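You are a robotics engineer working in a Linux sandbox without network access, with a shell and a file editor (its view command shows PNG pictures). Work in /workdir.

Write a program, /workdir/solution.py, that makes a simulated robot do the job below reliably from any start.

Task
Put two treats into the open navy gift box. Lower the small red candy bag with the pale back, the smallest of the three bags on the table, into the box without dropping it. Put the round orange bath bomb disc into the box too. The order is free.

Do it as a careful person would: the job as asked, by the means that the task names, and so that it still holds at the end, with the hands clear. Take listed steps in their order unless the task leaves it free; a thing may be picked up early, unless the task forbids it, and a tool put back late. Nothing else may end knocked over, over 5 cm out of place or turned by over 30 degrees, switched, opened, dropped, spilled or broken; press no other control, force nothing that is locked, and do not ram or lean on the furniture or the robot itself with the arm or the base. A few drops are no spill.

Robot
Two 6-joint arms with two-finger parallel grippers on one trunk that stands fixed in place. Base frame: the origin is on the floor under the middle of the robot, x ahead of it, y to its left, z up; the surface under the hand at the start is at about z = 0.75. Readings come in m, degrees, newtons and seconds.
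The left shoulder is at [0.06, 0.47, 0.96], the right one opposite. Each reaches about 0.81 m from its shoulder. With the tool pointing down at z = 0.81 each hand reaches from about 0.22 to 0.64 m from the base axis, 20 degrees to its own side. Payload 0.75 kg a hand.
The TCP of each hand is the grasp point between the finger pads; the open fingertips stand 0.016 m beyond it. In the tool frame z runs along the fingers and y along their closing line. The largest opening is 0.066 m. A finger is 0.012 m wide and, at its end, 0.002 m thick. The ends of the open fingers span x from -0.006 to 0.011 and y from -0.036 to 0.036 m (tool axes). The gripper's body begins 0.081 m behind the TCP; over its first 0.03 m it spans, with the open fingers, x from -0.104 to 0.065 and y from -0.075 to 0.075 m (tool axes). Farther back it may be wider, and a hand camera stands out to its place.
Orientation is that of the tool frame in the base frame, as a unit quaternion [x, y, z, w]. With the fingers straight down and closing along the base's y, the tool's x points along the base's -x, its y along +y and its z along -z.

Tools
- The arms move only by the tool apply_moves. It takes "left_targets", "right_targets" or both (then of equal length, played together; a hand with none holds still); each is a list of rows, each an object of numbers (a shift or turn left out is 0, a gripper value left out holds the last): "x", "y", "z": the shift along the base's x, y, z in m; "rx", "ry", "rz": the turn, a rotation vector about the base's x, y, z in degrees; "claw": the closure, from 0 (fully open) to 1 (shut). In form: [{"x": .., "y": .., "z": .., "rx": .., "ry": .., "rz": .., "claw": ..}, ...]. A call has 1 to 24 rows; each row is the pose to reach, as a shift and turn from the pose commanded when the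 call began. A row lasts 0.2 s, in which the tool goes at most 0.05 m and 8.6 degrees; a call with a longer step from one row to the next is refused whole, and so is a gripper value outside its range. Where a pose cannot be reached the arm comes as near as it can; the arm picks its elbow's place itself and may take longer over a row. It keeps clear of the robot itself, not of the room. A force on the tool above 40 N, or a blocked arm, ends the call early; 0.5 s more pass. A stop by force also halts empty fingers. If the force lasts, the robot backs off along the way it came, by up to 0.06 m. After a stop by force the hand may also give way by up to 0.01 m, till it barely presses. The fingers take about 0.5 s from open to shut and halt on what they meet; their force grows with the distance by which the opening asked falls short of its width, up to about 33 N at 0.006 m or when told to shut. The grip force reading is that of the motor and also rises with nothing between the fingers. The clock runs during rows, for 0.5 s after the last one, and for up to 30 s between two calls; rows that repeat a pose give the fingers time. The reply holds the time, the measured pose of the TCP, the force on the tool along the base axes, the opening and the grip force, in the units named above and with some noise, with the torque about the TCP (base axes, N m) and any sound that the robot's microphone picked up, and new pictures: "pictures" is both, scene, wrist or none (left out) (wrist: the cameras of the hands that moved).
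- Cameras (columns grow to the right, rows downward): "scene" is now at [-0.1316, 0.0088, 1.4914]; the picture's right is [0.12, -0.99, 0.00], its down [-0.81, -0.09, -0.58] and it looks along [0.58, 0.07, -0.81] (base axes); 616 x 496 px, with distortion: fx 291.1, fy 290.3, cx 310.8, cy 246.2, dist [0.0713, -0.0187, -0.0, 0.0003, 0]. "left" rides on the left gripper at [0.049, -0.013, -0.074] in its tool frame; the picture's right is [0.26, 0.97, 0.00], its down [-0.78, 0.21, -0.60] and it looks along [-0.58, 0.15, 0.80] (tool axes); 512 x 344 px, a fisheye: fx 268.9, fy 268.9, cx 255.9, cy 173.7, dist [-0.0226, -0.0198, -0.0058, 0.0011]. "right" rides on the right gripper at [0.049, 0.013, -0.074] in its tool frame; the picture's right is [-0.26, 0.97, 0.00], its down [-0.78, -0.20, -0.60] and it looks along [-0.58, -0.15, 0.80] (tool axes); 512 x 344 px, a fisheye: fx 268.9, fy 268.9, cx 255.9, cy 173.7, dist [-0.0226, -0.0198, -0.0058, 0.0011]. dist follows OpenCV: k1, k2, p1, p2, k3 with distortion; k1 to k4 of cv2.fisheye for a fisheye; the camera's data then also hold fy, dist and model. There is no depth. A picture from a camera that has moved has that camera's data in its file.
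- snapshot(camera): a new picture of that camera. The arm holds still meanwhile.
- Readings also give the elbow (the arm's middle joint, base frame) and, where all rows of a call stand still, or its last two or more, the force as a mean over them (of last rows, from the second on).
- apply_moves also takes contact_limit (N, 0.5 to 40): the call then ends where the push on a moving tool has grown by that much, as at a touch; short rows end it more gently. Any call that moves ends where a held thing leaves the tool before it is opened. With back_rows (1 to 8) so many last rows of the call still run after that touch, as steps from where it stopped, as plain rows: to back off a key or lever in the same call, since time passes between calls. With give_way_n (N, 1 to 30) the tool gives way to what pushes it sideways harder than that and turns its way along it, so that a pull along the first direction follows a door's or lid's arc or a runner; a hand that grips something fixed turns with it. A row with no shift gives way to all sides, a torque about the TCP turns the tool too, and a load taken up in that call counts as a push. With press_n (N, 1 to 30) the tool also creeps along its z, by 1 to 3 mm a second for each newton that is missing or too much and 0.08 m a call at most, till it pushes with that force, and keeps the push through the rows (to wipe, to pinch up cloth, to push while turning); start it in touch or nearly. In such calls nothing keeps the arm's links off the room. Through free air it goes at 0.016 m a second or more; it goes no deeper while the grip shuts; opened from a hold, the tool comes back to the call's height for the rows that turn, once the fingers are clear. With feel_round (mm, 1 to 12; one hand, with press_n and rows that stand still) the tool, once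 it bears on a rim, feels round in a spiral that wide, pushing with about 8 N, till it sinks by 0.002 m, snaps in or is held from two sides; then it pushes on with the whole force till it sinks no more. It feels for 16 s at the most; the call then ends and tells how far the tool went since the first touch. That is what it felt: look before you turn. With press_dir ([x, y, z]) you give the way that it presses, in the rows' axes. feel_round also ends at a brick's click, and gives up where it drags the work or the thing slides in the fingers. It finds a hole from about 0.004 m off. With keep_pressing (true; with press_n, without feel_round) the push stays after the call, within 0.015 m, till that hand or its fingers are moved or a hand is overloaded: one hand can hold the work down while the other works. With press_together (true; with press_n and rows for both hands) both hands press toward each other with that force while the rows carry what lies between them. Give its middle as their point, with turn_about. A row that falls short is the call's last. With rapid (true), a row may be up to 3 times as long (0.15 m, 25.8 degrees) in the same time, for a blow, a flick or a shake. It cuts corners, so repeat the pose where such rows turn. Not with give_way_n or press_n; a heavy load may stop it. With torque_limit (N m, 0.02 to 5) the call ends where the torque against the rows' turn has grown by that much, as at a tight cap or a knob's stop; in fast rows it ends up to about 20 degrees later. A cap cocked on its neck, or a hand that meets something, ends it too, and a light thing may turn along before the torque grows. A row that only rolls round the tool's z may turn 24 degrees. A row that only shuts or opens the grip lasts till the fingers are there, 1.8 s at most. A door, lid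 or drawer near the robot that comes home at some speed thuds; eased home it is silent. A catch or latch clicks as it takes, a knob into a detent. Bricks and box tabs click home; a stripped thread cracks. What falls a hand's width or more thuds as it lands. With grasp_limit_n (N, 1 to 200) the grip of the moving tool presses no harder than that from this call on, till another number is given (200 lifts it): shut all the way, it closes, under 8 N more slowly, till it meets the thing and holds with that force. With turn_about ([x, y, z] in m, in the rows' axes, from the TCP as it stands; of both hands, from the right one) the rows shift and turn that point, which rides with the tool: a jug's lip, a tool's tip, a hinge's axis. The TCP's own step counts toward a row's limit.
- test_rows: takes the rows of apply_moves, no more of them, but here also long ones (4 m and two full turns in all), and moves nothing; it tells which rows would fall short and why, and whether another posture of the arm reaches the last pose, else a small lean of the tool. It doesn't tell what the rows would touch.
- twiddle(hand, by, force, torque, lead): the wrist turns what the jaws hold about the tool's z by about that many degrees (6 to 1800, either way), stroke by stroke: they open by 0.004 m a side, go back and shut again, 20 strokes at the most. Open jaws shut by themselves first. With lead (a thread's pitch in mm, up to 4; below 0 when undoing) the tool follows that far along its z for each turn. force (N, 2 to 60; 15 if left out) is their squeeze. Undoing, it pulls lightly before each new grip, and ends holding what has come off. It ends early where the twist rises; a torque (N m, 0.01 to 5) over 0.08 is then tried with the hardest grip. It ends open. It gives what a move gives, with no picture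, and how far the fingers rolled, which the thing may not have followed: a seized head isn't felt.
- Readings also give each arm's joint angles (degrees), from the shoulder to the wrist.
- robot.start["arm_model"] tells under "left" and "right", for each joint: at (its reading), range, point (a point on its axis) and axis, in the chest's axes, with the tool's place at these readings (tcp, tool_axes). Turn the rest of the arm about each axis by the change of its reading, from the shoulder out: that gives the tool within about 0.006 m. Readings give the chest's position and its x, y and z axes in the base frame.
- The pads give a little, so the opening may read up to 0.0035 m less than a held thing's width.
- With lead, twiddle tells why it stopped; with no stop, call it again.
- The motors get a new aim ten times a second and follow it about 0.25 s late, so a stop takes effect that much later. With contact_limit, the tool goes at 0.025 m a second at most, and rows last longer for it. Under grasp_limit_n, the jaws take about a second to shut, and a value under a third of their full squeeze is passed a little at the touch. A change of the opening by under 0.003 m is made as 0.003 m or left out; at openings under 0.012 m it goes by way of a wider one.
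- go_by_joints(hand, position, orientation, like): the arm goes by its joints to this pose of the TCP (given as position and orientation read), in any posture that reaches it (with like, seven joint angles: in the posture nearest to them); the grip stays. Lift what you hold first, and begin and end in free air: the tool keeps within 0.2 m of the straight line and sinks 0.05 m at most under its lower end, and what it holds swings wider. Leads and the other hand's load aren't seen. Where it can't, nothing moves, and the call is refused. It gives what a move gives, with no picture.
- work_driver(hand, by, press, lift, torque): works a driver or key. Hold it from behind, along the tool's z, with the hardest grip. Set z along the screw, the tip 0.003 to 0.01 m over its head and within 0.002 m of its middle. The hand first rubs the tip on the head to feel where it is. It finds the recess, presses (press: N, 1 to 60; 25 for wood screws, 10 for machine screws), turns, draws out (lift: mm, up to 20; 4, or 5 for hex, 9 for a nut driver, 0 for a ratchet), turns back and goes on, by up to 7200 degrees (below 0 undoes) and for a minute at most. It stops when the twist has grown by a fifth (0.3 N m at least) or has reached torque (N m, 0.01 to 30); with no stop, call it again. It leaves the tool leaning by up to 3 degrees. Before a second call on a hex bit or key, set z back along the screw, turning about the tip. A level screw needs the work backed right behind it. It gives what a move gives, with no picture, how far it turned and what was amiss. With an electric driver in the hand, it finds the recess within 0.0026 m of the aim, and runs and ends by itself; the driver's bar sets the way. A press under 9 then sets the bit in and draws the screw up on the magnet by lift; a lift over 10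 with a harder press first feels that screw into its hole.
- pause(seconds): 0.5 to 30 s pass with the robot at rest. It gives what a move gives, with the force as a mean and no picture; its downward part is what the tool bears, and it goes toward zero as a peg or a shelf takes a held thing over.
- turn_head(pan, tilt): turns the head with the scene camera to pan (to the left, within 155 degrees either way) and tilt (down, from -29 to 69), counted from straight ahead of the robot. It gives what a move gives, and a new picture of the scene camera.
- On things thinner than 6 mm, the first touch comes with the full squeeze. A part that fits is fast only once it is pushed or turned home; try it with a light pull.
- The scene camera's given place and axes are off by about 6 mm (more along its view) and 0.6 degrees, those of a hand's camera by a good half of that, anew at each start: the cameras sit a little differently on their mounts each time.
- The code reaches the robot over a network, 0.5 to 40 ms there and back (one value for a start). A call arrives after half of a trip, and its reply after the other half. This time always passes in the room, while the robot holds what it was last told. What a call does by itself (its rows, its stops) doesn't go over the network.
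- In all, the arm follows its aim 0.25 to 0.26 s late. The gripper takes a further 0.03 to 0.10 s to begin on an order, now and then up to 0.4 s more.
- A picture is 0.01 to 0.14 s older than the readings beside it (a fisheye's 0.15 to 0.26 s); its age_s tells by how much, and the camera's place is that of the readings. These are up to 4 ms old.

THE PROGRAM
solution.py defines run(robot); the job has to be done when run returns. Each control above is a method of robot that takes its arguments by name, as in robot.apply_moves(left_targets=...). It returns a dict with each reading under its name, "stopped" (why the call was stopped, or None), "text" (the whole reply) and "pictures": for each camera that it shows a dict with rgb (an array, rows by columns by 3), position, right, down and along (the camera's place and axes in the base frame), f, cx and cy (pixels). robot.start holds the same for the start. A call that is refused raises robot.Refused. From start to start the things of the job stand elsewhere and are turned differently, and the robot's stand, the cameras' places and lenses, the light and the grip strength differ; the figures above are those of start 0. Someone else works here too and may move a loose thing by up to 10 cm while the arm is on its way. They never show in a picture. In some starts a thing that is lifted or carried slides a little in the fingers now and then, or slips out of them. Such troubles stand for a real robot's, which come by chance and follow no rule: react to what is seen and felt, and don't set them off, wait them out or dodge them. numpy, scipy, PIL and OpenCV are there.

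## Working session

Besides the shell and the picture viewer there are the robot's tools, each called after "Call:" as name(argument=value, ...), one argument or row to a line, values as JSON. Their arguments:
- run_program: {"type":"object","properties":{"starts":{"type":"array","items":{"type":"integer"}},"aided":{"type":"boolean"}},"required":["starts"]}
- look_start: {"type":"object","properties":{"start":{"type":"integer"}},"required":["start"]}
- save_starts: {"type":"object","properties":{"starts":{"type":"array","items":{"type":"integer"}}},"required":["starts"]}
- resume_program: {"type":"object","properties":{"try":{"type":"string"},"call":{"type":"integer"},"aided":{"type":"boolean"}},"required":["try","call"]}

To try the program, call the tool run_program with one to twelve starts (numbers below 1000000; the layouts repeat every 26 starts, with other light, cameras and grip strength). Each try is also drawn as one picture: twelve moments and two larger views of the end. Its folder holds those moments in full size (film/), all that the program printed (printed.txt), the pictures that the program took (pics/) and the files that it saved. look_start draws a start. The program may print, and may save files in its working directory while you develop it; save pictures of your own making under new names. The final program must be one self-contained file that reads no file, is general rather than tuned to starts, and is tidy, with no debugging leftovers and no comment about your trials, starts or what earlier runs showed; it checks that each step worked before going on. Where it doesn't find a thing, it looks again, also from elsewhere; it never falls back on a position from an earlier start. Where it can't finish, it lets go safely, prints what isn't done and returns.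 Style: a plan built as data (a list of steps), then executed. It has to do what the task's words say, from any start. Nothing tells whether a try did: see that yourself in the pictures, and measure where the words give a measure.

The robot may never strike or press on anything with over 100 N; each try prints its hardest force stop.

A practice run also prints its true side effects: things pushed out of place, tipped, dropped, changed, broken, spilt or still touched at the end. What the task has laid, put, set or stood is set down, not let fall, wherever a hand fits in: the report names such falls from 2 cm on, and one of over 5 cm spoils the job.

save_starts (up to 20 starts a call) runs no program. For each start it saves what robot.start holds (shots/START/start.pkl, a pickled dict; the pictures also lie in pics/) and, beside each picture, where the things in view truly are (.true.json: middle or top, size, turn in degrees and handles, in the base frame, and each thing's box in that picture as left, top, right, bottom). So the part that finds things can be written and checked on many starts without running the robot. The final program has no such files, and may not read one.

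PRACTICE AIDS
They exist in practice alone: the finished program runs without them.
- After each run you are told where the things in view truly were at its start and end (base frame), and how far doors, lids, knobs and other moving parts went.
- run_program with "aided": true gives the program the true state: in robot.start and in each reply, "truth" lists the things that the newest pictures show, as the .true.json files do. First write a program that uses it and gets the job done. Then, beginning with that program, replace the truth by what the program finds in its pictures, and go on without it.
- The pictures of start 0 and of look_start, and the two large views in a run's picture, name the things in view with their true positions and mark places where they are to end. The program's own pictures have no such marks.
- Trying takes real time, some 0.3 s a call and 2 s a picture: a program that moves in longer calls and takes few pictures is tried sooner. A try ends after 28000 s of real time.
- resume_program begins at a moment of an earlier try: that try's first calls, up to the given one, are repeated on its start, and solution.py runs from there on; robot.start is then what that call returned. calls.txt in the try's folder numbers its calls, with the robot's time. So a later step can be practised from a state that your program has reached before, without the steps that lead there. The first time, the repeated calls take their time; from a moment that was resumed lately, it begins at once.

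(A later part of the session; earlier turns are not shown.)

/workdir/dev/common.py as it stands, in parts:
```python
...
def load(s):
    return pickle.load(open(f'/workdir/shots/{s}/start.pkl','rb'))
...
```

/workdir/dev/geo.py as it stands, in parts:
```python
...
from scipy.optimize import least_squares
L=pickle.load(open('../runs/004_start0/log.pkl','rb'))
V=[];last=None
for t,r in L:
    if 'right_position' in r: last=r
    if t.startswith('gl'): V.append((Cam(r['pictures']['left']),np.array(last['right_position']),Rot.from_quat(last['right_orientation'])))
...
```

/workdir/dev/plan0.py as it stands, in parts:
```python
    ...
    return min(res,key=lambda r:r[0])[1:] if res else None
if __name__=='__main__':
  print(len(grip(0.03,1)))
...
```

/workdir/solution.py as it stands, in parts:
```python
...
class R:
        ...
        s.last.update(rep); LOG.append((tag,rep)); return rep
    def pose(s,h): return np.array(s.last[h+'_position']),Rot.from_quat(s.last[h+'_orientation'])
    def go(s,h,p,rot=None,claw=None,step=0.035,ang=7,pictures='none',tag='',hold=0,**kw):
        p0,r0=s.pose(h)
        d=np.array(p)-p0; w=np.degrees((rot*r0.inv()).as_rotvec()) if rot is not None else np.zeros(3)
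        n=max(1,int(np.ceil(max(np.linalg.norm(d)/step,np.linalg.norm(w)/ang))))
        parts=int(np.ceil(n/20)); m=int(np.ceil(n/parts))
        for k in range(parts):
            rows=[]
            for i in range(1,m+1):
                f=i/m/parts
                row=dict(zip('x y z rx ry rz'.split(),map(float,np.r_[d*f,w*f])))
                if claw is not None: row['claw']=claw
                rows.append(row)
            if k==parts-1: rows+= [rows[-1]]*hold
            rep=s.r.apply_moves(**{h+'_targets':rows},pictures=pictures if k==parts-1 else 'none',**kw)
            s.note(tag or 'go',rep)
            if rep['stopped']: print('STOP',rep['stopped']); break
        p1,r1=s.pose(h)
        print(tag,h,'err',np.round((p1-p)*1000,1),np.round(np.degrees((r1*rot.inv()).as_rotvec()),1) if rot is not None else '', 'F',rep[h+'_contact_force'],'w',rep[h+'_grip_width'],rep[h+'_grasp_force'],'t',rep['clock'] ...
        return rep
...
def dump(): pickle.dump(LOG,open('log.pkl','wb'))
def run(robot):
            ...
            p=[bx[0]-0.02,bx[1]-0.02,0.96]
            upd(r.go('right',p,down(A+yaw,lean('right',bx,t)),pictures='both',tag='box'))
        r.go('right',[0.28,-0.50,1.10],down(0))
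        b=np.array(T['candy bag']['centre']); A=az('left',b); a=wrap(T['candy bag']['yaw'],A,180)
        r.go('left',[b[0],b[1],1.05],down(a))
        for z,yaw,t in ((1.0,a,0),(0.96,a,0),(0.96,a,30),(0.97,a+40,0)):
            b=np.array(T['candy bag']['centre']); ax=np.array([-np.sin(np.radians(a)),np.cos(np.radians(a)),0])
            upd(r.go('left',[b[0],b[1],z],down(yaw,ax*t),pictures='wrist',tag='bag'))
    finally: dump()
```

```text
disc right err [2.7 4.4 5.2] [ 0.7 -0.3  0.4] F [2.2, 1.1, 5.7] w 0.066 0.1 t 11.5
disc right err [-0.5  0.8  0.4] [-0.  -0.   0.1] F [3.1, 1.8, 6.0] w 0.066 0.0 t 12.7
disc right err [ -4.5  -3.8 -15.1] [-1.2  1.1 -0.6] F [2.2, 2.8, -8.7] w 0.066 0.2 t 13.8
 right err [ 3.   1.3 -3.1] [-0.6 -0.1  0.4] F [-0.9, -1.1, -8.5] w 0.066 0.1 t 15.4
 right err [1.9 3.2 5.6] [ 0.3  0.3 -0.1] F [10.6, 11.3, 1.8] w 0.0168 0.1 t 16.5
box right err [-0.4 -3.7  3.7] [ 1.   1.6 -0.5] F [-16.2, -20.8, -6.3] w 0.0168 0.1 t 19.2
box right err [0.6 1.5 0.5] [-0.7 -0.3  1.2] F [-17.8, -23.0, -7.8] w 0.0168 0.1 t 21.4
 right err [ 1.4  2.4 -0.8] [-1.1  1.8  0.2] F [1.3, 1.0, -9.0] w 0.0168 0.1 t 26.9
 left err [-2.5  3.3  0. ] [-0.3  0.7  0.4] F [-10.0, 9.1, -5.1] w 0.066 0.0 t 29.8
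bag left err [ 2.3 -3.6  5.4] [-0.6 -0.4 -0.5] F [1.8, -0.5, 5.5] w 0.066 0.1 t 30.8
bag left err [-0.4 -0.1 -1.5] [ 0.  -0.2 -0.6] F [1.1, -0.2, 5.3] w 0.066 0.1 t 31.7
bag left err [-1.1  1.8 -3.7] [-0.2  0.2  0.4] F [-10.3, 12.3, -1.7] w 0.066 0.2 t 33.2
bag left err [ 1.8 -2.1 -8.5] [ 2.   1.4 -0.2] F [12.0, -10.9, 1.3] w 0.066 0.1 t 35.4

start 9: the program ran to its end; ended at 37 s after 18 calls; force stops 0; side effects: none; picture: runs/005_start9/film.png
truly, at the start (base frame, m): candy bag middle [0.359, 0.191, 0.835], turned 111.0 degrees; navy gift box middle [0.522, -0.066, 0.816], turned 102.0 degrees; bath bomb disc middle [0.302, -0.251, 0.773], turned 143.0 degrees; black bath bomb box middle [0.63, -0.052, 0.804], turned 101.0 degrees; bath bomb box flap middle [0.605, 0.072, 0.803], turned to 0.0 degrees (shut 0.0, open 150.0)
truly, at the end (base frame, m): candy bag middle [0.359, 0.191, 0.835], turned 111.0 degrees; navy gift box middle [0.522, -0.066, 0.816], turned 102.0 degrees; bath bomb disc middle [0.302, -0.251, 0.773], turned 143.0 degrees; bath bomb box flap middle [0.605, 0.072, 0.803], turned to 0.0 degrees (shut 0.0, open 150.0); pouch of crispy chocolates middle [0.55, 0.415, 0.845], turned 78.0 degrees; boo stamp middle [0.335, -0.61, 0.786], turned 100.0 degrees; ink pad lid middle [0.312, -0.51, 0.753], turned to 180.0 degrees (shut 0.0, open 180.0); ink pad middle [0.384, -0.51, 0.757], turned 90.0 degrees; pouch of peanut butter cups middle [0.694, 0.325, 0.847], turned 68.0 degrees; pumpkin lamp middle [0.375, -0.75, 0.824], turned 90.0 degrees; wooden gift tag middle [0.445, -0.615, 0.752], turned 84.0 degrees; black bath bomb box middle [0.63, -0.052, 0.804], turned 101.0 degrees; treat tub middle [0.375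, 0.555, 0.785], turned 90.0 degrees; candy corn plush toy middle [0.695, -0.589, 0.843]
truly, parts that move: bath bomb box flap turns from 0 (shut) to 150 (open) degrees: 0 at the start, 0 to 0 on the way, 0 at the end; ink pad lid turns from 0 (shut) to 180 (open) degrees: 180 at the start, 180 to 180 on the way, 180 at the end
 left err [1.  1.6 5.8] [-0.9  0.2 -0.2] F [4.1, 0.3, 0.5] w 0.066 0.1 t 3.1
 right err [ 1.4 -2.2  1.1] [1.  0.6 0.1] F [5.8, -0.4, -3.6] w 0.066 0.1 t 5.7
 right err [-5.3 -2.   2.5] [-1.4 -0.3  0.2] F [-9.4, -9.4, -1.2] w 0.066 0.1 t 9.1
disc right err [3.4 3.6 5.4] [-0.  -0.7  0.2] F [1.8, 2.4, 6.7] w 0.066 0.1 t 10.0
disc right err [ 0.8  0.2 -1. ] [0.2 0.2 0. ] F [1.1, 2.7, 6.5] w 0.066 0.0 t 11.2
disc right err [ -5.   -5.  -14.6] [-1.1  1.7 -0.7] F [1.3, 1.3, -10.8] w 0.066 0.0 t 12.3
 right err [ 2.5  4.2 -1.7] [-1.  -0.4  0.6] F [1.7, 1.2, -9.3] w 0.066 0.0 t 13.9
 right err [1.8 1.6 5.3] [-1.9  3.7  0.1] F [8.2, 8.1, -0.3] w 0.0165 0.1 t 19.4
box right err [-4.4 -2.1  2. ] [0.9 1.6 0.2] F [-21.4, -17.6, -5.9] w 0.0165 0.1 t 22.1
box right err [ 2.7 -0.1 -0.2] [-0.7 -0.3  0.3] F [-16.7, -16.0, -4.2] w 0.0165 0.1 t 24.2
 right err [ 5.9  2.8 -1.3] [-1.   1.4  0.3] F [5.0, 0.3, -3.7] w 0.0165 0.0 t 28.6
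 left err [-0.7  1.7 -2.1] [-0.4  0.4  0.5] F [-13.8, 11.5, -8.9] w 0.066 0.0 t 31.1
bag left err [ 2.7 -2.1  6.5] [-0.4 -0.6 -0.3] F [2.1, -2.4, 6.7] w 0.066 0.1 t 32.1
bag left err [-1.4  1.1 -0.4] [ 0.3  0.1 -0.3] F [2.6, -1.8, 7.4] w 0.066 0.2 t 33.0
bag left err [-2.   0.  -5.4] [-0.3  0.4  0.1] F [-15.5, 17.4, -3.4] w 0.066 0.1 t 34.5
bag left err [  0.8  -1.3 -10.6] [ 2.2  1.2 -0.3] F [14.5, -14.6, 2.5] w 0.066 0.0 t 36.7

start 10: the program ran to its end; ended at 34 s after 17 calls; force stops 0; side effects: none; picture: runs/005_start10/film.png
truly, at the start (base frame, m): candy bag middle [0.421, 0.318, 0.835], turned 145.0 degrees; navy gift box middle [0.606, 0.034, 0.816], turned 102.0 degrees; bath bomb disc middle [0.43, -0.218, 0.773], turned -132.0 degrees; ink pad lid middle [0.362, -0.41, 0.753], turned to 180.0 degrees (shut 0.0, open 180.0)
truly, at the end (base frame, m): candy bag middle [0.421, 0.318, 0.835], turned 145.0 degrees; navy gift box middle [0.606, 0.034, 0.816], turned 102.0 degrees; bath bomb disc middle [0.43, -0.218, 0.773], turned -132.0 degrees; pouch of crispy chocolates middle [0.6, 0.515, 0.845], turned 78.0 degrees; boo stamp middle [0.385, -0.51, 0.786], turned 100.0 degrees; pouch of peanut butter cups middle [0.745, 0.425, 0.847], turned 68.0 degrees; pumpkin lamp middle [0.425, -0.65, 0.824], turned 90.0 degrees; ink pad lid middle [0.362, -0.41, 0.753], turned to 180.0 degrees (shut 0.0, open 180.0); treat tub middle [0.425, 0.655, 0.785], turned 90.0 degrees; ink pad middle [0.434, -0.41, 0.757], turned 90.0 degrees; wooden gift tag middle [0.495, -0.515, 0.752], turned 84.0 degrees; candy jar lid middle [0.6, 0.7, 0.862], turned 90.0 degrees; black bath bomb box middle [0.714, 0.048, 0.804], turned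 101.0 degrees; candy jar middle [0.6, 0.7, 0.807], turned 90.0 degrees
truly, parts that move: ink pad lid turns from 0 (shut) to 180 (open) degrees: 180 at the start, 180 to 180 on the way, 180 at the end; bath bomb box flap turns from 0 (shut) to 150 (open) degrees: 0 at the start, 0 to 0 on the way, 0 at the end
 left err [1.5 0.8 3.1] [-1.   0.3 -0.1] F [0.5, 0.2, 2.8] w 0.0661 0.1 t 2.9
 right err [-0.2  2.8 -0.2] [0.8 0.8 0.1] F [-0.1, -0.2, -8.6] w 0.0661 0.0 t 5.8
 right err [-7.1 -8.4  1.9] [ 0.3  0.2 -0.4] F [-11.9, -8.8, -2.0] w 0.0661 0.0 t 9.7
disc right err [3.3 3.3 5.3] [ 0.6 -0.5  0.4] F [2.9, 0.6, 5.9] w 0.0661 0.1 t 10.6
disc right err [2.5 2.8 0.2] [-0.2 -0.2 -0.1] F [5.2, 1.6, 5.6] w 0.0661 0.1 t 11.7
disc right err [ -3.3  -1.4 -17.2] [-0.7  1.2 -0.1] F [9.3, 7.9, -6.8] w 0.0661 0.1 t 12.8
 right err [ 3.9  0.4 -3.6] [-1.1  0.8  0.6] F [-0.9, -0.7, -7.9] w 0.0661 0.1 t 14.3
 right err [0.  2.5 5.8] [1.5 1.9 2. ] F [13.4, 7.2, -0.6] w 0.0166 0.1 t 17.2
box right err [-2.1 -2.7  2.5] [0.9 0.8 0.8] F [-25.1, -22.7, -4.8] w 0.0166 0.0 t 20.1
box right err [ 1.9 -1.9 -0.1] [-1.  -0.6 -0.1] F [-18.9, -18.5, -2.2] w 0.0166 0.1 t 22.4
 right err [2.5 5.  6.2] [-1.3  1.3 -0.2] F [0.4, 0.2, -8.3] w 0.0166 0.1 t 26.9
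 left err [-4.8  1.6  0.7] [-0.   0.4  0.3] F [-13.9, 6.8, -8.8] w 0.0661 0.1 t 28.8
bag left err [ 4.1 -1.8  5.4] [-0.2 -0.5 -0.5] F [1.7, -2.2, 6.3] w 0.0661 0.1 t 29.7
bag left err [-0.8 -0.3 -0.3] [-0.1 -0.2 -0. ] F [3.1, -0.4, 6.8] w 0.0661 0.1 t 30.6
bag left err [-2.4  0.7 -5.7] [-0.2  0.3  0.1] F [-17.6, 8.5, -3.8] w 0.0661 0.0 t 32.1
bag left err [ 1.2  0.2 -9. ] [ 1.3  2.  -0.2] F [16.7, -6.2, 2.1] w 0.0661 0.1 t 34.3

start 13: the program ran to its end; ended at 34 s after 18 calls; force stops 0; side effects: none; picture: runs/005_start13/film.png
truly, at the start (base frame, m): candy bag middle [0.359, 0.38, 0.835], turned -19.0 degrees; navy gift box middle [0.43, 0.034, 0.816], turned 102.0 degrees; bath bomb disc middle [0.419, -0.117, 0.773], turned -104.0 degrees; black bath bomb box middle [0.538, 0.048, 0.804], turned 101.0 degrees; bath bomb box flap middle [0.513, 0.172, 0.803], turned to 0.0 degrees (shut 0.0, open 150.0)
truly, at the end (base frame, m): candy bag middle [0.359, 0.38, 0.835], turned -19.0 degrees; navy gift box middle [0.43, 0.034, 0.816], turned 102.0 degrees; bath bomb disc middle [0.419, -0.117, 0.773], turned -104.0 degrees; pouch of crispy chocolates middle [0.55, 0.515, 0.845], turned 78.0 degrees; bath bomb box flap middle [0.513, 0.172, 0.803], turned to 0.0 degrees (shut 0.0, open 150.0); treat tub middle [0.375, 0.655, 0.785], turned 90.0 degrees; boo stamp middle [0.335, -0.51, 0.786], turned 100.0 degrees; pumpkin lamp middle [0.375, -0.65, 0.824], turned 90.0 degrees; pouch of peanut butter cups middle [0.695, 0.425, 0.847], turned 68.0 degrees; ink pad lid middle [0.312, -0.41, 0.753], turned to 180.0 degrees (shut 0.0, open 180.0); ink pad middle [0.384, -0.41, 0.757], turned 90.0 degrees; candy jar lid middle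 [0.55, 0.7, 0.862], turned 90.0 degrees; wooden gift tag middle [0.445, -0.515, 0.752], turned 84.0 degrees; candy jar middle [0.55, 0.7, 0.807], turned 90.0 degrees; candy corn plush toy middle [0.695, -0.49, 0.843]; black bath bomb box middle [0.538, 0.048, 0.804], turned 101.0 degrees
truly, parts that move: bath bomb box flap turns from 0 (shut) to 150 (open) degrees: 0 at the start, 0 to 0 on the way, 0 at the end; ink pad lid turns from 0 (shut) to 180 (open) degrees: 180 at the start, 180 to 180 on the way, 180 at the end
 left err [1.9 2.  2. ] [-0.7  0.6  0.1] F [11.3, 1.1, 9.1] w 0.066 0.0 t 2.3
 right err [2.4 0.9 1.7] [1.4 0.7 0. ] F [4.6, 0.1, -2.8] w 0.066 0.0 t 5.6
 right err [-3.4 -3.   0.3] [ 0.7  0.2 -0.3] F [-13.2, -13.3, -3.9] w 0.066 0.0 t 9.9
disc right err [2.7 2.1 8.1] [ 0.7 -0.2 -0.1] F [0.7, 1.0, 5.0] w 0.066 0.0 t 10.8
disc right err [0.3 2.7 0.3] [-0.4  0.1  0.5] F [2.1, 1.2, 4.9] w 0.066 0.1 t 11.7
disc right err [ -5.1  -3.2 -11.5] [-0.8  0.9 -0.2] F [6.8, 8.7, 1.6] w 0.066 0.0 t 12.8
 right err [  2.7   2.6 -18.2] [-1.5  0.6  0.6] F [2.4, 1.1, -6.7] w 0.066 0.0 t 14.3
 right err [0.8 0.2 7.2] [1.  2.1 0.2] F [14.1, 13.2, 0.7] w 0.0163 0.1 t 16.5
box right err [-0.6 -5.4 15.4] [1.8 2.1 0.5] F [-15.4, -20.2, -6.1] w 0.0163 0.0 t 19.2
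box right err [ 0.1  1.3 -0.5] [-0.9 -0.3  0.7] F [-14.3, -21.5, -5.7] w 0.0163 0.0 t 21.3
 right err [1.6 3.1 0.8] [-0.8  1.9  0. ] F [1.7, 0.8, -8.5] w 0.0163 0.1 t 26.9
 left err [-8.2  2.1  0.4] [0.1 0.3 0.1] F [-12.4, 3.7, -6.6] w 0.066 0.1 t 28.4
bag left err [ 6.7 -2.5  6.1] [-0.2 -1.4 -0.5] F [2.0, -1.3, 8.2] w 0.066 0.1 t 29.4
bag left err [0.2 0.5 0.7] [-0.  -0.1 -0.2] F [2.3, -1.3, 6.1] w 0.066 0.0 t 30.3
bag left err [-2.5 -0.9 -7.4] [-0.1  0.1  0.3] F [-15.9, 5.6, -4.0] w 0.066 0.0 t 31.8
bag left err [ 3.4 -0.8 -3.8] [ 0.5  2.2 -0.2] F [14.7, -4.0, 3.7] w 0.066 0.1 t 33.9

start 14: the program ran to its end; ended at 37 s after 19 calls; force stops 0; side effects: none; picture: runs/005_start14/film.png
truly, at the start (base frame, m): candy bag middle [0.408, 0.233, 0.835], turned -148.0 degrees; navy gift box middle [0.405, -0.016, 0.816], turned 102.0 degrees; bath bomb disc middle [0.384, -0.298, 0.773], turned -34.0 degrees; bath bomb box flap middle [0.488, 0.122, 0.803], turned to 0.0 degrees (shut 0.0, open 150.0); black bath bomb box middle [0.513, -0.002, 0.804], turned 101.0 degrees; ink pad middle [0.384, -0.46, 0.757], turned 90.0 degrees; ink pad lid middle [0.312, -0.46, 0.753], turned to 180.0 degrees (shut 0.0, open 180.0); boo stamp middle [0.335, -0.56, 0.786], turned 100.0 degrees
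truly, at the end (base frame, m): candy bag middle [0.408, 0.233, 0.835], turned -148.0 degrees; navy gift box middle [0.405, -0.016, 0.816], turned 102.0 degrees; bath bomb disc middle [0.384, -0.298, 0.773], turned -34.0 degrees; bath bomb box flap middle [0.488, 0.122, 0.803], turned to 0.0 degrees (shut 0.0, open 150.0); black bath bomb box middle [0.513, -0.002, 0.804], turned 101.0 degrees; pouch of crispy chocolates middle [0.55, 0.465, 0.845], turned 78.0 degrees; boo stamp middle [0.335, -0.56, 0.786], turned 100.0 degrees; pouch of peanut butter cups middle [0.695, 0.375, 0.847], turned 68.0 degrees; ink pad lid middle [0.312, -0.46, 0.753], turned to 180.0 degrees (shut 0.0, open 180.0); ink pad middle [0.384, -0.46, 0.757], turned 90.0 degrees; pumpkin lamp middle [0.375, -0.7, 0.824], turned 90.0 degrees; wooden gift tag middle [0.445, -0.565, 0.752], turned 84.0 degrees; treat tub middle [0.375, 0.605, 0.785], turned 90.0 degrees; candy corn plush toy middle [0.695, -0.54, 0.843]
truly, parts that move: bath bomb box flap turns from 0 (shut) to 150 (open) degrees: 0 at the start, 0 to 0 on the way, 0 at the end; ink pad lid turns from 0 (shut) to 180 (open) degrees: 180 at the start, 180 to 180 on the way, 180 at the end
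 left err [-0.6  1.   0.4] [-0.9  1.  -0.1] F [0.2, -1.2, -9.9] w 0.066 0.0 t 3.0
 right err [2.2 1.3 3. ] [0.5 0.3 0.1] F [11.0, -1.8, 7.2] w 0.066 0.0 t 5.3
 right err [-6.5 -6.6 -0.2] [-1.1  0.1  0.2] F [-11.4, -6.2, -2.7] w 0.066 0.0 t 8.6
disc right err [5.2 4.2 3.8] [ 0.  -0.7 -0.1] F [1.9, 0.2, 5.9] w 0.066 0.1 t 9.5
disc right err [0.4 1.9 2.2] [ 0.3 -0.1 -0.1] F [3.5, 2.1, 6.0] w 0.066 0.0 t 10.5
disc right err [ -4.7  -2.5 -14.1] [-0.8  1.4 -0.1] F [10.8, 7.2, -4.7] w 0.066 0.0 t 11.6
 right err [ 1.2  0.4 -6.1] [-1.   0.6  0.4] F [0.2, -1.0, -9.8] w 0.066 0.0 t 13.1
 right err [ 0.7  0.1 13.4] [-0.5  3.3 -0.3] F [-11.2, -6.0, -3.2] w 0.017 0.1 t 19.1
box right err [ 0.9 -2.5 -2.5] [-0.   0.6 -0.5] F [-16.9, -21.2, -7.4] w 0.017 0.1 t 21.9
box right err [ 0.6  2.  -1.3] [-1.  -0.2  0.9] F [-17.3, -25.1, -6.7] w 0.017 0.0 t 24.0
 right err [ 1.   1.1 -1.2] [-1.   1.9  0.3] F [0.9, 0.4, -9.5] w 0.017 0.0 t 29.4
 left err [-1.3  3.2 -2.3] [ 0.9  0.  -0.1] F [-15.1, 10.6, -9.5] w 0.066 0.0 t 31.7
bag left err [ 2.4 -2.2  6.4] [ 0.  -0.6  0. ] F [3.4, -1.3, 6.8] w 0.066 0.1 t 32.7
bag left err [-0.7 -2.4 -0.2] [-0.3 -0.1  0. ] F [2.5, -2.2, 6.9] w 0.066 0.0 t 33.6
bag left err [-2.6  2.2 -5.4] [ 0.7  0.1 -0.2] F [-18.4, 7.6, -3.9] w 0.066 0.0 t 35.1
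bag left err [  2.9  -1.6 -10.9] [ 0.4  1.6 -0.2] F [16.9, -10.4, 2.9] w 0.066 0.1 t 37.2

start 17: the program ran to its end; ended at 36 s after 18 calls; force stops 0; side effects: none; picture: runs/005_start17/film.png
truly, at the start (base frame, m): candy bag middle [0.371, 0.404, 0.835], turned 176.0 degrees; navy gift box middle [0.514, 0.132, 0.816], turned 102.0 degrees; bath bomb disc middle [0.563, -0.043, 0.773], turned 4.0 degrees
truly, at the end (base frame, m): candy bag middle [0.371, 0.404, 0.835], turned 176.0 degrees; navy gift box middle [0.514, 0.132, 0.816], turned 102.0 degrees; bath bomb disc middle [0.563, -0.043, 0.773], turned 4.0 degrees; pouch of crispy chocolates middle [0.6, 0.515, 0.845], turned 78.0 degrees; treat tub middle [0.425, 0.655, 0.785], turned 90.0 degrees; bath bomb box flap middle [0.627, 0.253, 0.803], turned to 0.0 degrees (shut 0.0, open 150.0); boo stamp middle [0.385, -0.51, 0.786], turned 100.0 degrees; pumpkin lamp middle [0.425, -0.65, 0.824], turned 90.0 degrees; candy jar lid middle [0.6, 0.7, 0.862], turned 90.0 degrees; pouch of peanut butter cups middle [0.745, 0.425, 0.847], turned 68.0 degrees; ink pad lid middle [0.362, -0.41, 0.753], turned to 180.0 degrees (shut 0.0, open 180.0); candy jar middle [0.6, 0.7, 0.807], turned 90.0 degrees; ink pad middle [0.434, -0.41, 0.757], turned 90.0 degrees; black bath bomb box middle [0.652, 0.129, 0.804], turned 101.0 degrees; wooden gift tag middle [0.495, -0.515, 0.752], turned 84.0 degrees; tumbler lid middle [0.765, 0.615, 0.92], turned 100.0 degrees
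truly, parts that move: ink pad lid turns from 0 (shut) to 180 (open) degrees: 180 at the start, 180 to 180 on the way, 180 at the end; bath bomb box flap turns from 0 (shut) to 150 (open) degrees: 0 at the start, 0 to 0 on the way, 0 at the end
 left err [ 2.3 -1.   2.2] [-0.5  1.  -0.2] F [11.4, 0.9, 8.8] w 0.066 0.0 t 1.9
 right err [-0.9  1.7  5.4] [1.3 0.9 0. ] F [2.3, -0.8, -6.0] w 0.066 0.0 t 5.3
 right err [ 0.  -4.2 -2.8] [-0.7 -0.5 -0.4] F [-21.0, -17.9, -4.0] w 0.066 0.0 t 10.4
disc right err [-0.3  1.   2.4] [-0.  -0.3 -0.2] F [2.6, 3.0, 4.8] w 0.066 0.1 t 11.3
disc right err [-0.6  1.5  1.8] [ 0.  -0.3  0. ] F [2.7, 3.7, 5.3] w 0.066 0.0 t 12.2
disc right err [-1.1 -0.3 -2.5] [0.5 0.6 0.2] F [2.1, 2.5, 4.6] w 0.066 0.1 t 13.5
 right err [  2.9  -3.1 -32.4] [-2.4  2.1  0.2] F [-1.0, -2.4, -8.0] w 0.066 0.1 t 14.9
 right err [-2.1  3.2 10.2] [-0.7  5.   2.3] F [-8.3, -5.0, -5.9] w 0.0165 0.0 t 18.8
box right err [ 2.6 -2.  11.3] [0.5 1.5 1.7] F [-6.1, -8.0, 2.2] w 0.0165 0.0 t 21.5
box right err [  0.   -1.2 -17.1] [-2.7 -0.1 -0.3] F [-4.7, -6.9, -6.0] w 0.0165 0.0 t 23.7
 right err [ 1.1  5.7 26.5] [-3.6  1.7  0.1] F [1.3, -0.1, -8.3] w 0.0165 0.0 t 29.1
 left err [-7.8  4.  -1.7] [-0.1 -0.2 -0.1] F [-11.6, 3.9, -6.0] w 0.066 0.0 t 30.7
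bag left err [ 3.8 -0.8  6.4] [-0.1 -0.9  0.1] F [1.4, 0.5, 8.1] w 0.066 0.0 t 31.6
bag left err [-0.7 -1.2 -0.8] [0.  0.  0.1] F [2.4, 0.5, 7.6] w 0.066 0.0 t 32.5
bag left err [-1.2 -2.  -5. ] [ 0.5 -0.1 -0.2] F [-15.6, 2.5, -3.4] w 0.066 0.0 t 34.0
bag left err [ 3.9  0.4 -4.1] [ 0.   1.8 -0.3] F [15.2, -3.1, 2.5] w 0.066 0.0 t 36.2

start 22: the program ran to its end; ended at 34 s after 18 calls; force stops 0; side effects: none; picture: runs/005_start22/film.png
truly, at the start (base frame, m): candy bag middle [0.367, 0.278, 0.835], turned -62.0 degrees; navy gift box middle [0.464, 0.063, 0.816], turned 102.0 degrees; bath bomb disc middle [0.375, -0.035, 0.773], turned -99.0 degrees; pouch of crispy chocolates middle [0.55, 0.415, 0.845], turned 78.0 degrees; bath bomb box flap middle [0.577, 0.185, 0.803], turned to 0.0 degrees (shut 0.0, open 150.0); black bath bomb box middle [0.602, 0.061, 0.804], turned 101.0 degrees; treat tub middle [0.375, 0.555, 0.785], turned 90.0 degrees
truly, at the end (base frame, m): candy bag middle [0.367, 0.278, 0.835], turned -62.0 degrees; navy gift box middle [0.462, 0.088, 0.816], turned 97.0 degrees; bath bomb disc middle [0.375, -0.035, 0.773], turned -99.0 degrees; pouch of crispy chocolates middle [0.55, 0.415, 0.845], turned 78.0 degrees; bath bomb box flap middle [0.577, 0.185, 0.803], turned to 0.0 degrees (shut 0.0, open 150.0); treat tub middle [0.375, 0.555, 0.785], turned 90.0 degrees; boo stamp middle [0.335, -0.61, 0.786], turned 100.0 degrees; ink pad lid middle [0.312, -0.51, 0.753], turned to 180.0 degrees (shut 0.0, open 180.0); pouch of peanut butter cups middle [0.695, 0.325, 0.847], turned 68.0 degrees; black bath bomb box middle [0.602, 0.061, 0.804], turned 101.0 degrees; ink pad middle [0.384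, -0.51, 0.757], turned 90.0 degrees; candy jar lid middle [0.55, 0.6, 0.862], turned 90.0 degrees; pumpkin lamp middle [0.375, -0.75, 0.824], turned 90.0 degrees; wooden gift tag middle [0.445, -0.615, 0.752], turned 84.0 degrees; candy jar middle [0.55, 0.6, 0.807], turned 90.0 degrees; candy corn plush toy middle [0.695, -0.59, 0.843]
truly, parts that move: bath bomb box flap turns from 0 (shut) to 150 (open) degrees: 0 at the start, 0 to 0 on the way, 0 at the end; ink pad lid turns from 0 (shut) to 180 (open) degrees: 180 at the start, 180 to 180 on the way, 180 at the end
 left err [2.  1.2 2.9] [-0.5  0.5  0. ] F [10.4, 1.3, 6.1] w 0.066 0.1 t 1.9
 right err [1.7 1.7 0.5] [1.1 0.8 0. ] F [2.2, 0.7, -6.2] w 0.066 0.0 t 5.0
 right err [-2.3 -6.3  1.3] [ 0.6  0.5 -0.2] F [-14.4, -19.9, -6.5] w 0.066 0.1 t 9.7
disc right err [0.7 2.4 6. ] [ 0.8 -0.1  0.2] F [3.9, 3.3, 5.9] w 0.066 0.0 t 10.6
disc right err [0.5 0.2 0.1] [-0.2 -0.6 -0.1] F [4.8, 3.4, 5.6] w 0.066 0.0 t 11.5
disc right err [-1.1  0.7 -2.9] [ 0.1  0.2 -0.4] F [-1.3, -0.8, 2.4] w 0.066 0.1 t 12.6
 right err [ -1.2   0.  -23.7] [-2.1  1.6  0.7] F [-2.6, -5.4, -6.9] w 0.066 0.0 t 13.9
 right err [1.5 2.8 5.2] [0.5 1.7 1. ] F [11.0, 15.5, 1.0] w 0.0161 0.1 t 16.2
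box right err [-0.1 -4.9 11.2] [1.4 2.1 1.3] F [-15.7, -21.9, -5.6] w 0.0161 0.1 t 18.9
box right err [0.9 1.3 0.6] [-1.2 -0.6  0. ] F [-17.5, -24.6, -5.9] w 0.0161 0.1 t 21.0
 right err [1.2 3.9 2.6] [-1.4  1.5  0.2] F [0.7, 0.9, -8.5] w 0.0161 0.1 t 26.4
 left err [-3.7  0.4 -3.5] [-0.3  0.6  0.5] F [-11.5, 9.0, -6.9] w 0.066 0.0 t 28.8
bag left err [ 3.1 -1.6  6.9] [-0.6 -1.  -0.4] F [2.9, -2.8, 6.6] w 0.066 0.1 t 29.7
bag left err [ 0.7 -0.2  0.9] [ 0.1 -0.1 -0.4] F [3.6, -0.6, 6.4] w 0.066 0.1 t 30.6
bag left err [-2.4  1.3 -7.1] [0.2 0.4 0.5] F [-13.6, 11.2, -3.9] w 0.066 0.0 t 32.2
bag left err [ 2.3 -2.7 -6.4] [ 1.5  0.9 -0.4] F [13.5, -10.1, 1.4] w 0.066 0.1 t 34.3

start 23: the program ran to its end; ended at 36 s after 17 calls; force stops 0; side effects: none; picture: runs/005_start23/film.png
truly, at the start (base frame, m): candy bag middle [0.5, 0.232, 0.835], turned 62.0 degrees; navy gift box middle [0.494, -0.072, 0.816], turned 102.0 degrees; bath bomb disc middle [0.496, -0.223, 0.773], turned -17.0 degrees; candy jar lid middle [0.55, 0.65, 0.862], turned 90.0 degrees; treat tub middle [0.375, 0.605, 0.785], turned 90.0 degrees; kitchen scale middle [0.415, 0.775, 0.759], turned 90.0 degrees; candy jar middle [0.55, 0.65, 0.807], turned 90.0 degrees; kitchen scale tare button middle [0.501, 0.83, 0.769], slid to -0.0 (shut 0.0, open 0.002); pouch of crispy chocolates middle [0.55, 0.465, 0.845], turned 78.0 degrees; tumbler lid middle [0.715, 0.565, 0.92], turned 100.0 degrees; wrapped peanut butter cup middle [0.635, 0.785, 0.762], turned 170.0 degrees; wrapped peanut butter cup middle [0.647, 0.75, 0.762], turned -150.0 degrees; candy bowl middle [0.67, 0.775, 0.781], turned 90.0 degrees; black bath bomb box middle [0.602, -0.058, 0.804],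 turned 101.0 degrees; wrapped peanut butter cup middle [0.667, 0.779, 0.762], turned 90.0 degrees; wrapped peanut butter cup middle [0.659, 0.809, 0.762], turned 130.0 degrees
truly, at the end (base frame, m): candy bag middle [0.5, 0.232, 0.835], turned 62.0 degrees; navy gift box middle [0.494, -0.072, 0.816], turned 102.0 degrees; bath bomb disc middle [0.496, -0.223, 0.773], turned -17.0 degrees; bath bomb box flap middle [0.577, 0.066, 0.803], turned to 0.0 degrees (shut 0.0, open 150.0); pouch of crispy chocolates middle [0.55, 0.465, 0.845], turned 78.0 degrees; pouch of peanut butter cups middle [0.694, 0.375, 0.847], turned 68.0 degrees; boo stamp middle [0.335, -0.56, 0.786], turned 100.0 degrees; ink pad lid middle [0.312, -0.46, 0.753], turned to 180.0 degrees (shut 0.0, open 180.0); black bath bomb box middle [0.602, -0.058, 0.804], turned 101.0 degrees; ink pad middle [0.384, -0.46, 0.757], turned 90.0 degrees; pumpkin lamp middle [0.375, -0.7, 0.824], turned 90.0 degrees; wooden gift tag middle [0.445, -0.565, 0.752], turned 84.0 degrees; halloween tumbler middle [0.715, 0.565, 0.836], turned 100.0 degrees; candy corn plush toy middle [0.695, -0.539, 0.843]; candy jar lid middle [0.55, 0.65, 0.862], turned 90.0 degrees; treat tub middle [0.375, 0.605, 0.785], turned 90.0 degrees
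truly, parts that move: kitchen scale tare button slides from 0 (shut) to 2 (open) mm: -0 at the start, -0 to -0 on the way, -0 at the end; ink pad lid turns from 0 (shut) to 180 (open) degrees: 180 at the start, 180 to 180 on the way, 180 at the end; bath bomb box flap turns from 0 (shut) to 150 (open) degrees: 0 at the start, 0 to 0 on the way, 0 at the end
 left err [5.5 1.3 1.7] [0.3 0.2 0.1] F [13.5, 3.6, 7.4] w 0.066 0.1 t 1.9
 right err [-0.7 -0.9  2.4] [0.7 0.  0.2] F [-7.0, 2.2, -8.9] w 0.066 0.0 t 4.7
 right err [-1.6 -1.2 -3.3] [-0.4  0.2  0.1] F [-14.5, -9.4, -3.5] w 0.066 0.0 t 8.8
disc right err [0.7 1.7 6.3] [ 0.3 -0.5  0.1] F [1.6, 1.7, 5.2] w 0.066 0.0 t 9.7
disc right err [-1.6 -0.2 -0.8] [-0.  -0.1 -0. ] F [2.7, 0.8, 4.8] w 0.066 0.1 t 10.6
disc right err [-1.  -0.8 -4.3] [-0.1  0.8 -0.4] F [-11.0, -5.0, 2.0] w 0.066 0.1 t 11.8
 right err [  2.6   0.1 -21.7] [-1.1  1.7  0.4] F [1.4, 0.9, -7.7] w 0.066 0.2 t 13.2
 right err [0.2 0.9 5.2] [-0.2  5.1 -0.2] F [-1.1, 0.2, -6.2] w 0.0161 0.0 t 17.5
box right err [ 2.4 -1.5 15.7] [2.1 1.3 0.1] F [-19.1, -16.9, -7.3] w 0.0161 0.0 t 20.3
box right err [-1.1  1.5  0.3] [-0.8 -0.3  0.7] F [4.3, 2.5, 5.5] w 0.0161 0.1 t 22.4
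 right err [ 1.4  2.4 -0.2] [-0.8  1.5  0. ] F [4.2, -0.4, -3.8] w 0.0161 0.1 t 27.1
 left err [-2.8  2.4 -2.8] [-0.5  1.   0.5] F [-24.5, 13.5, -12.1] w 0.066 0.2 t 31.0
bag left err [ 1.4 -2.4 -6. ] [ 0.3  1.1 -0.2] F [17.5, -9.4, 5.6] w 0.066 0.2 t 31.9
bag left err [-0.1  0.  -8.6] [ 0.6  0.8 -0.2] F [24.6, -13.3, 2.3] w 0.066 0.0 t 32.6
bag left err [ 0.  -1.  15.3] [-1.3 -1.4 -1.6] F [5.7, -3.7, 3.0] w 0.066 0.0 t 34.2
bag left err [-0.7  0.1 -7.6] [ 1.8  1.2 -0.1] F [16.2, -9.6, 5.7] w 0.066 0.0 t 36.3

start 24: the program ran to its end; ended at 37 s after 18 calls; force stops 0; side effects: none; picture: runs/005_start24/film.png
truly, at the start (base frame, m): candy bag middle [0.45, 0.336, 0.835], turned -105.0 degrees; navy gift box middle [0.462, 0.034, 0.816], turned 102.0 degrees; bath bomb disc middle [0.338, -0.107, 0.773], turned 41.0 degrees; bath bomb box flap middle [0.545, 0.172, 0.803], turned to 0.0 degrees (shut 0.0, open 150.0); black bath bomb box middle [0.57, 0.048, 0.804], turned 101.0 degrees
truly, at the end (base frame, m): candy bag middle [0.45, 0.336, 0.835], turned -105.0 degrees; navy gift box middle [0.462, 0.034, 0.816], turned 102.0 degrees; bath bomb disc middle [0.338, -0.107, 0.773], turned 41.0 degrees; pouch of crispy chocolates middle [0.55, 0.515, 0.845], turned 78.0 degrees; bath bomb box flap middle [0.545, 0.172, 0.803], turned to 0.0 degrees (shut 0.0, open 150.0); pouch of peanut butter cups middle [0.695, 0.425, 0.847], turned 68.0 degrees; boo stamp middle [0.335, -0.51, 0.786], turned 100.0 degrees; pumpkin lamp middle [0.375, -0.65, 0.824], turned 90.0 degrees; black bath bomb box middle [0.57, 0.048, 0.804], turned 101.0 degrees; ink pad lid middle [0.312, -0.41, 0.753], turned to 180.0 degrees (shut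 0.0, open 180.0); ink pad middle [0.384, -0.41, 0.757], turned 90.0 degrees; treat tub middle [0.375, 0.655, 0.785], turned 90.0 degrees; wooden gift tag middle [0.445, -0.515, 0.752], turned 84.0 degrees; tumbler lid middle [0.715, 0.615, 0.92], turned 100.0 degrees; candy jar lid middle [0.55, 0.7, 0.862], turned 90.0 degrees; halloween tumbler middle [0.715, 0.615, 0.836], turned 100.0 degrees
truly, parts that move: bath bomb box flap turns from 0 (shut) to 150 (open) degrees: 0 at the start, 0 to 0 on the way, 0 at the end; ink pad lid turns from 0 (shut) to 180 (open) degrees: 180 at the start, 180 to 180 on the way, 180 at the end
 left err [ 0.9 -0.9  0.4] [-0.9  1.  -0.1] F [2.8, 1.0, -5.9] w 0.066 0.1 t 2.5
 right err [-0.4 -0.1  4. ] [1.1 1.1 0. ] F [-0.9, -0.5, -8.5] w 0.066 0.0 t 5.8
 right err [-2.1 -4.7  0.8] [ 0.4 -0.7 -0.3] F [-9.8, -12.9, -3.3] w 0.066 0.0 t 10.0
disc right err [1.6 3.9 5.2] [ 0.4 -0.3  0.2] F [2.1, 2.4, 5.4] w 0.066 0.1 t 10.9
disc right err [-1.8  0.5  0.1] [ 0.1 -0.1  0.3] F [1.9, 2.4, 4.2] w 0.066 0.1 t 11.9
disc right err [-1.4 -0.5 -3.1] [-0.1  0.2 -0.3] F [-1.9, -0.2, 4.9] w 0.066 0.0 t 13.0
 right err [  1.5  -0.7 -20.9] [-2.2  1.7  0.4] F [1.0, 0.4, -7.5] w 0.066 0.0 t 14.3
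 right err [1.2 2.5 6. ] [0.3 3.4 1.1] F [10.7, 14.2, 1.4] w 0.0168 0.2 t 17.2
box right err [-3.1 -2.4  9.3] [1.4 2.  0.5] F [-16.2, -19.8, -5.5] w 0.0168 0.1 t 19.9
box right err [ 2.7 -1.  -0.1] [-1.  -0.4  0.2] F [-16.9, -22.6, -5.2] w 0.0168 0.1 t 22.1
 right err [ 2.9  4.3 -0.2] [-1.1  1.8  0.6] F [1.9, -0.7, -7.6] w 0.0168 0.0 t 27.5
 left err [-2.   2.  -1.2] [-0.9  0.8  0.4] F [-15.2, 4.9, -6.2] w 0.066 0.0 t 31.3
bag left err [ 0.6 -0.7  3. ] [-0.3 -0.1 -0.2] F [1.3, 0.8, 4.8] w 0.066 0.1 t 32.3
bag left err [ 0.2 -0.1  1.4] [-0.3 -0.2 -0.5] F [0.7, 0.2, 5.9] w 0.066 0.0 t 33.2
bag left err [-1.7 -0.1 -3.9] [-0.2  0.5 -0.1] F [-11.2, 8.5, -2.1] w 0.066 0.0 t 34.7
bag left err [  1.6  -1.2 -11.8] [1.7 2.3 0. ] F [16.7, -5.8, 1.5] w 0.066 0.0 t 36.8
```

```bash
cd /workdir/dev; cat > fric.py <<'E'
from common import *
import sys,io,contextlib
A,Bl,Cl=np.hypot(.06,.3),.3,.19974; OFF=np.arctan2(.06,.3)
C=np.array([[0,0,1],[0,1,0],[-1,0,0.]])
def SH(h): return np.array([0.06,0.47 if h=='left' else -0.47,0.96])
def fk(h,q):
    Rf=Rot.from_euler('ZY',[q[0],q[1]+q[2]-np.pi/2]); Ru=Rot.from_euler('ZY',[q[0],q[1]+OFF-np.pi/2])
    R=Rf*Rot.from_euler('XYX',q[3:]); return SH(h)+Ru.apply([A,0,0])+Rf.apply([Bl,0,0])+R.apply([Cl,0,0]),R*Rot.from_matrix(C)
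def ik(h,p,R):
    w=p-Cl*R.apply([0,0,1])-SH(h); d=np.linalg.norm(w); az=np.arctan2(w[1],w[0]); el=np.arcsin(w[2]/d)
    e=np.arccos(np.clip((d*d-A*A-Bl*Bl)/(2*A*Bl),-1,1)); up=el+np.arctan2(Bl*np.sin(e),A+Bl*np.cos(e))
    q1=np.pi/2-up-OFF;q2=e+OFF
    Rf=Rot.from_euler('ZY',[az,q1+q2-np.pi/2]); return np.r_[az,q1,q2,(Rf.inv()*R*Rot.from_matrix(C.T)).as_euler('XYX')]
def jac(h,q):
    p,R=fk(h,q);J=[]
    for i in range(6):
        d=np.zeros(6);d[i]=1e-5;p2,R2=fk(h,q+d);J.append(np.r_[p2-p,(R2*R.inv()).as_rotvec()]/1e-5)
    return np.array(J).T
def replay(d):
    L=pickle.load(open(d+'/log.pkl','rb')); it=iter(L[1:]); calls=[]
    class F:
        start=L[0][1]
        def __getattr__(s,n):
            def f(**k): r=next(it)[1]; calls.append((n,k,r)); return r
            return f
    g={}; exec(open(d+'/solution.py').read().replace('finally: dump()','finally: pass'),g)
    with contextlib.redirect_stdout(io.StringIO()): g['run'](F())
    return L[0][1],calls
if __name__=='__main__':
  np.set_printoptions(precision=2,suppress=True,linewidth=200)
  ALL=[]
  for s in (1,2,4,8,9,10,13,14,22,24):
    S,calls=replay(f'../runs/005_start{s}')
    cmd={h:[np.array(S[h+'_position']),Rot.from_quat(S[h+'_orientation'])] for h in('left','right')}
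    qq={h:ik(h,*cmd[h]) for h in cmd}; rows=[]
    for n,k,r in calls:
        if s==22 and r.get('pictures'): print(r['clock'],[(x['centre'],x['yaw']) for x in r['truth'] if x['name']=='navy gift box'],r['right_position'],r['left_position'])
        for h in cmd:
            if h+'_targets' in k:
                w=k[h+'_targets'][-1]; cmd[h]=[cmd[h][0]+[w['x'],w['y'],w['z']],Rot.from_rotvec(np.radians([w['rx'],w['ry'],w['rz']]))*cmd[h][1]]
                q=ik(h,np.array(r[h+'_position']),Rot.from_quat(r[h+'_orientation'])); qc=ik(h,*cmd[h])
                tau=-jac(h,q).T@np.r_[r[h+'_contact_force'],r[h+'_ft_torque']]
                if s==2: print(h[0],'dq',np.degrees(q-qq[h]),'e',np.degrees(qc-q),'tau',tau)
                rows.append((h,np.degrees(q-qq[h]),np.degrees(qc-q),tau)); qq[h]=q
    for h in cmd:
        e=np.array([r[2] for r in rows if r[0]==h]);t=np.array([r[3] for r in rows if r[0]==h])
        fit=[np.polyfit(t[:,j],e[:,j],1) for j in range(6)]
        print(s,h[0],'band',(e.max(0)-e.min(0))/2,'deg/Nm',np.array(fit)[:,0],'res',np.array([np.std(e[:,j]-np.polyval(fit[j],t[:,j])) for j in range(6)]))
E
python3 fric.py
```

```text
1 l band [0.3  1.03 0.82 0.3  0.53 0.35] deg/Nm [ 0.08  0.15  0.09  1.97 -0.03  7.52] res [0.23 0.76 0.43 0.12 0.39 0.17]
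1 r band [0.43 1.63 1.81 0.77 1.91 0.93] deg/Nm [-0.03  0.32  0.07  1.61  0.14  8.61] res [0.24 0.96 0.99 0.32 0.99 0.39]
l dq [ 57.36 -29.08  23.78  -0.5    5.6   57.52] e [ 0.2  -1.05  0.68  0.47 -0.49  0.04] tau [-0.08 -0.75  1.71 -0.1   2.08  0.04]
r dq [-69.14 -42.21  41.29   0.78   1.18 -68.91] e [ 0.8  -0.55  0.54 -0.8  -0.92  0.68] tau [ 0.12 -1.34 -2.28  0.2   0.13 -0.02]
r dq [ 44.01  25.     3.88   0.59 -29.3  -51.21] e [ 0.98  1.06 -0.16 -1.27 -2.55  0.92] tau [-0.01 -1.43 -5.14 -0.06 -2.92 -0.03]
r dq [  1.47   6.67   3.74  -1.32 -11.85   1.18] e [ 0.32  1.17  1.09 -1.54 -2.94  1.03] tau [-0.03  2.37  2.42 -0.11  0.24 -0.02]
r dq [ -0.75   7.85   5.75  -0.16 -12.92  -0.73] e [ 0.46  1.64  0.42 -1.77 -2.49  2.02] tau [ 0.    1.95  1.93 -0.05  0.24 -0.04]
r dq [ -0.12   0.28  -0.3    0.08   2.84 -19.08] e [ 0.58 -0.94  0.28 -1.36 -2.73  1.12] tau [ 0.06 -2.86 -2.3   0.11 -0.    0.03]
r dq [  0.47 -13.19 -13.81  -0.98  24.48  19.67] e [ 0.98 -1.7   0.74 -1.24 -1.92  1.42] tau [ 0.25 -3.15 -2.48  0.01  0.26  0.03]
r dq [ -3.92 -11.2   13.03   9.6  -18.53 -35.73] e [ 0.25 -1.89  2.38  0.06 -3.59 -0.17] tau [ 0.04  0.34  4.45 -0.16  2.45  0.03]
r dq [ 20.15  48.91 -67.98  -6.47  17.94 -46.41] e [ 0.02 -1.1   2.56  0.4  -3.72 -0.82] tau [ 0.34 -3.75 -7.05  0.1  -5.02 -0.04]
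r dq [ 1.23  1.61 -2.64 -3.57  1.34 51.25] e [ 0.23 -1.16  2.62 -0.6  -3.64  0.56] tau [ 0.19 -2.09 -5.14 -0.02 -4.16  0.02]
r dq [-12.34 -43.91  52.53  -4.76   0.18  60.51] e [ 0.72 -1.42  0.92 -1.54 -0.83  1.92] tau [-0.54  0.44  4.91  0.13  3.43  0.06]
r dq [-48.04 -21.11   5.58   4.99  25.46  22.07] e [ 1.43 -1.14  0.59 -1.06 -0.45  1.72] tau [-0.16 -2.09 -2.32 -0.08  0.65 -0.01]
l dq [-40.52  22.36 -12.44  -0.57 -10.26  56.89] e [-0.73  0.11  0.35  1.08 -1.86 -0.3 ] tau [-0.21 -1.15 -4.58 -0.06 -2.83  0.04]
l dq [-0.28  2.26  6.28  1.07 -9.8   0.25] e [-1.07  0.04  1.43  1.09 -2.13 -0.96] tau [-0.45  1.68  2.03 -0.13  0.19  0.03]
l dq [-0.39  2.19  6.5   0.05 -8.11 -0.25] e [-1.05 -0.09  1.35  1.04 -1.76 -1.34] tau [-0.19  1.95  1.78 -0.16 -0.16 -0.05]
l dq [-12.97  10.45  -8.44  22.21  18.13 -17.65] e [-0.72  0.53  0.14  1.55 -0.64 -1.04] tau [-1.37 -0.8  -4.61  0.55 -2.26 -0.03]
l dq [ 12.31  -8.99   5.93 -21.06 -14.66 -23.05] e [-0.31 -1.42  0.66  0.61 -1.07 -1.17] tau [ 0.52  0.5   4.93  0.06  2.81 -0.07]
2 l band [0.63 0.98 0.64 0.54 0.82 0.69] deg/Nm [ 0.29 -0.01  0.08  0.88  0.09  8.93] res [0.41 0.69 0.37 0.28 0.6  0.29]
2 r band [0.71 1.76 1.39 1.09 1.63 1.42] deg/Nm [-0.66  0.34 -0.02  0.09  0.24  4.87] res [0.37 0.97 0.93 0.66 0.94 0.82]
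4 l band [0.62 1.12 1.03 0.89 0.59 0.82] deg/Nm [ 0.11  0.31  0.19  1.51 -0.13 -5.23] res [0.41 0.8  0.37 0.51 0.32 0.55]
4 r band [0.46 1.68 1.91 1.54 2.15 1.9 ] deg/Nm [-0.16  0.27  0.03 -2.27  0.08  4.18] res [0.23 1.01 1.44 0.75 1.55 0.92]
8 l band [0.2  0.94 0.82 0.38 0.83 0.68] deg/Nm [0.21 0.12 0.09 0.13 0.04 3.32] res [0.11 0.61 0.4  0.26 0.62 0.43]
8 r band [0.44 1.4  1.63 1.15 1.51 1.41] deg/Nm [ 0.08  0.28 -0.04  0.8   0.18  6.11] res [0.25 0.75 0.95 0.56 0.78 0.71]
9 l band [0.35 0.88 1.07 0.34 0.71 0.42] deg/Nm [-0.01  0.04  0.07  1.59 -0.03 -2.48] res [0.23 0.69 0.69 0.19 0.51 0.31]
9 r band [0.91 1.56 1.4  1.14 1.68 1.11] deg/Nm [ 0.2   0.4  -0.03 -5.07  0.23 -7.06] res [0.53 0.86 0.9  0.8  0.87 0.77]
10 l band [0.16 0.81 1.03 0.25 0.82 0.43] deg/Nm [-0.14 -0.02  0.08  0.19 -0.02 -0.56] res [0.11 0.65 0.63 0.18 0.53 0.34]
10 r band [0.5  1.65 1.87 1.75 1.46 1.74] deg/Nm [ 0.29  0.43 -0.07 -4.99  0.25  1.03] res [0.28 0.79 1.1  1.01 1.06 1.13]
13 l band [0.25 1.11 1.18 0.19 0.92 0.47] deg/Nm [-0.85 -0.01  0.18  0.66 -0.1   0.85] res [0.14 0.97 0.28 0.1  0.59 0.29]
13 r band [0.56 1.7  1.43 1.03 1.43 1.27] deg/Nm [-0.12  0.24 -0.03  0.08  0.14 11.27] res [0.31 0.94 0.79 0.55 0.99 0.5 ]
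14 l band [0.53 1.32 1.   0.62 0.93 0.57] deg/Nm [ 0.07  0.04  0.12  0.86 -0.2  -6.18] res [0.37 1.03 0.54 0.31 0.41 0.39]
14 r band [0.57 1.55 1.84 0.91 1.67 0.99] deg/Nm [-0.04  0.31 -0.06  0.65  0.29  3.13] res [0.32 0.83 1.04 0.59 0.69 0.55]
6.2 [([0.464, 0.063, 0.816], 102.0)] [0.2813, -0.4993, 1.1008] [0.2808, 0.5022, 1.1027]
10.6 [([0.464, 0.063, 0.816], 102.0)] [0.3757, -0.0326, 0.896] [0.2802, 0.5022, 1.1025]
11.5 [([0.464, 0.074, 0.816], 100.0)] [0.3755, -0.0348, 0.8401] [0.2801, 0.5022, 1.1024]
12.6 [([0.462, 0.088, 0.816], 97.0)] [0.3739, -0.0343, 0.8371] [0.28, 0.5022, 1.1024]
18.9 [([0.462, 0.088, 0.816], 97.0)] [0.4419, 0.0631, 0.9712] [0.2793, 0.5022, 1.1022]
21.0 [([0.462, 0.088, 0.816], 97.0)] [0.4429, 0.0693, 0.9606] [0.2792, 0.5022, 1.1023]
29.7 [([0.462, 0.088, 0.816], 97.0)] [0.2809, -0.4971, 1.104] [0.3701, 0.2764, 1.0069]
30.6 [([0.462, 0.088, 0.816], 97.0)] [0.2809, -0.4971, 1.1042] [0.3677, 0.2778, 0.9609]
32.2 [([0.462, 0.088, 0.816], 97.0)] [0.281, -0.4972, 1.1049] [0.3646, 0.2793, 0.9529]
34.3 [([0.462, 0.088, 0.816], 97.0)] [0.281, -0.4973, 1.1054] [0.3693, 0.2753, 0.9636]
22 l band [0.32 0.87 1.04 0.35 0.57 0.53] deg/Nm [ 0.22  0.09  0.13 -0.08 -0.04 -1.87] res [0.18 0.71 0.43 0.28 0.43 0.34]
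22 r band [0.39 1.61 1.46 1.3  1.5  1.82] deg/Nm [ 0.04  0.24 -0.02  0.24  0.15  3.85] res [0.22 0.87 0.93 0.68 1.05 0.84]
24 l band [0.17 1.13 0.45 0.56 0.7  0.89] deg/Nm [0.09 0.11 0.04 1.18 0.02 9.47] res [0.1  0.72 0.28 0.24 0.54 0.41]
24 r band [0.64 1.94 1.94 1.3  1.89 1.77] deg/Nm [ 0.3   0.42 -0.04 -0.47  0.15 14.77] res [0.32 1.13 1.38 0.64 1.31 0.54]
```

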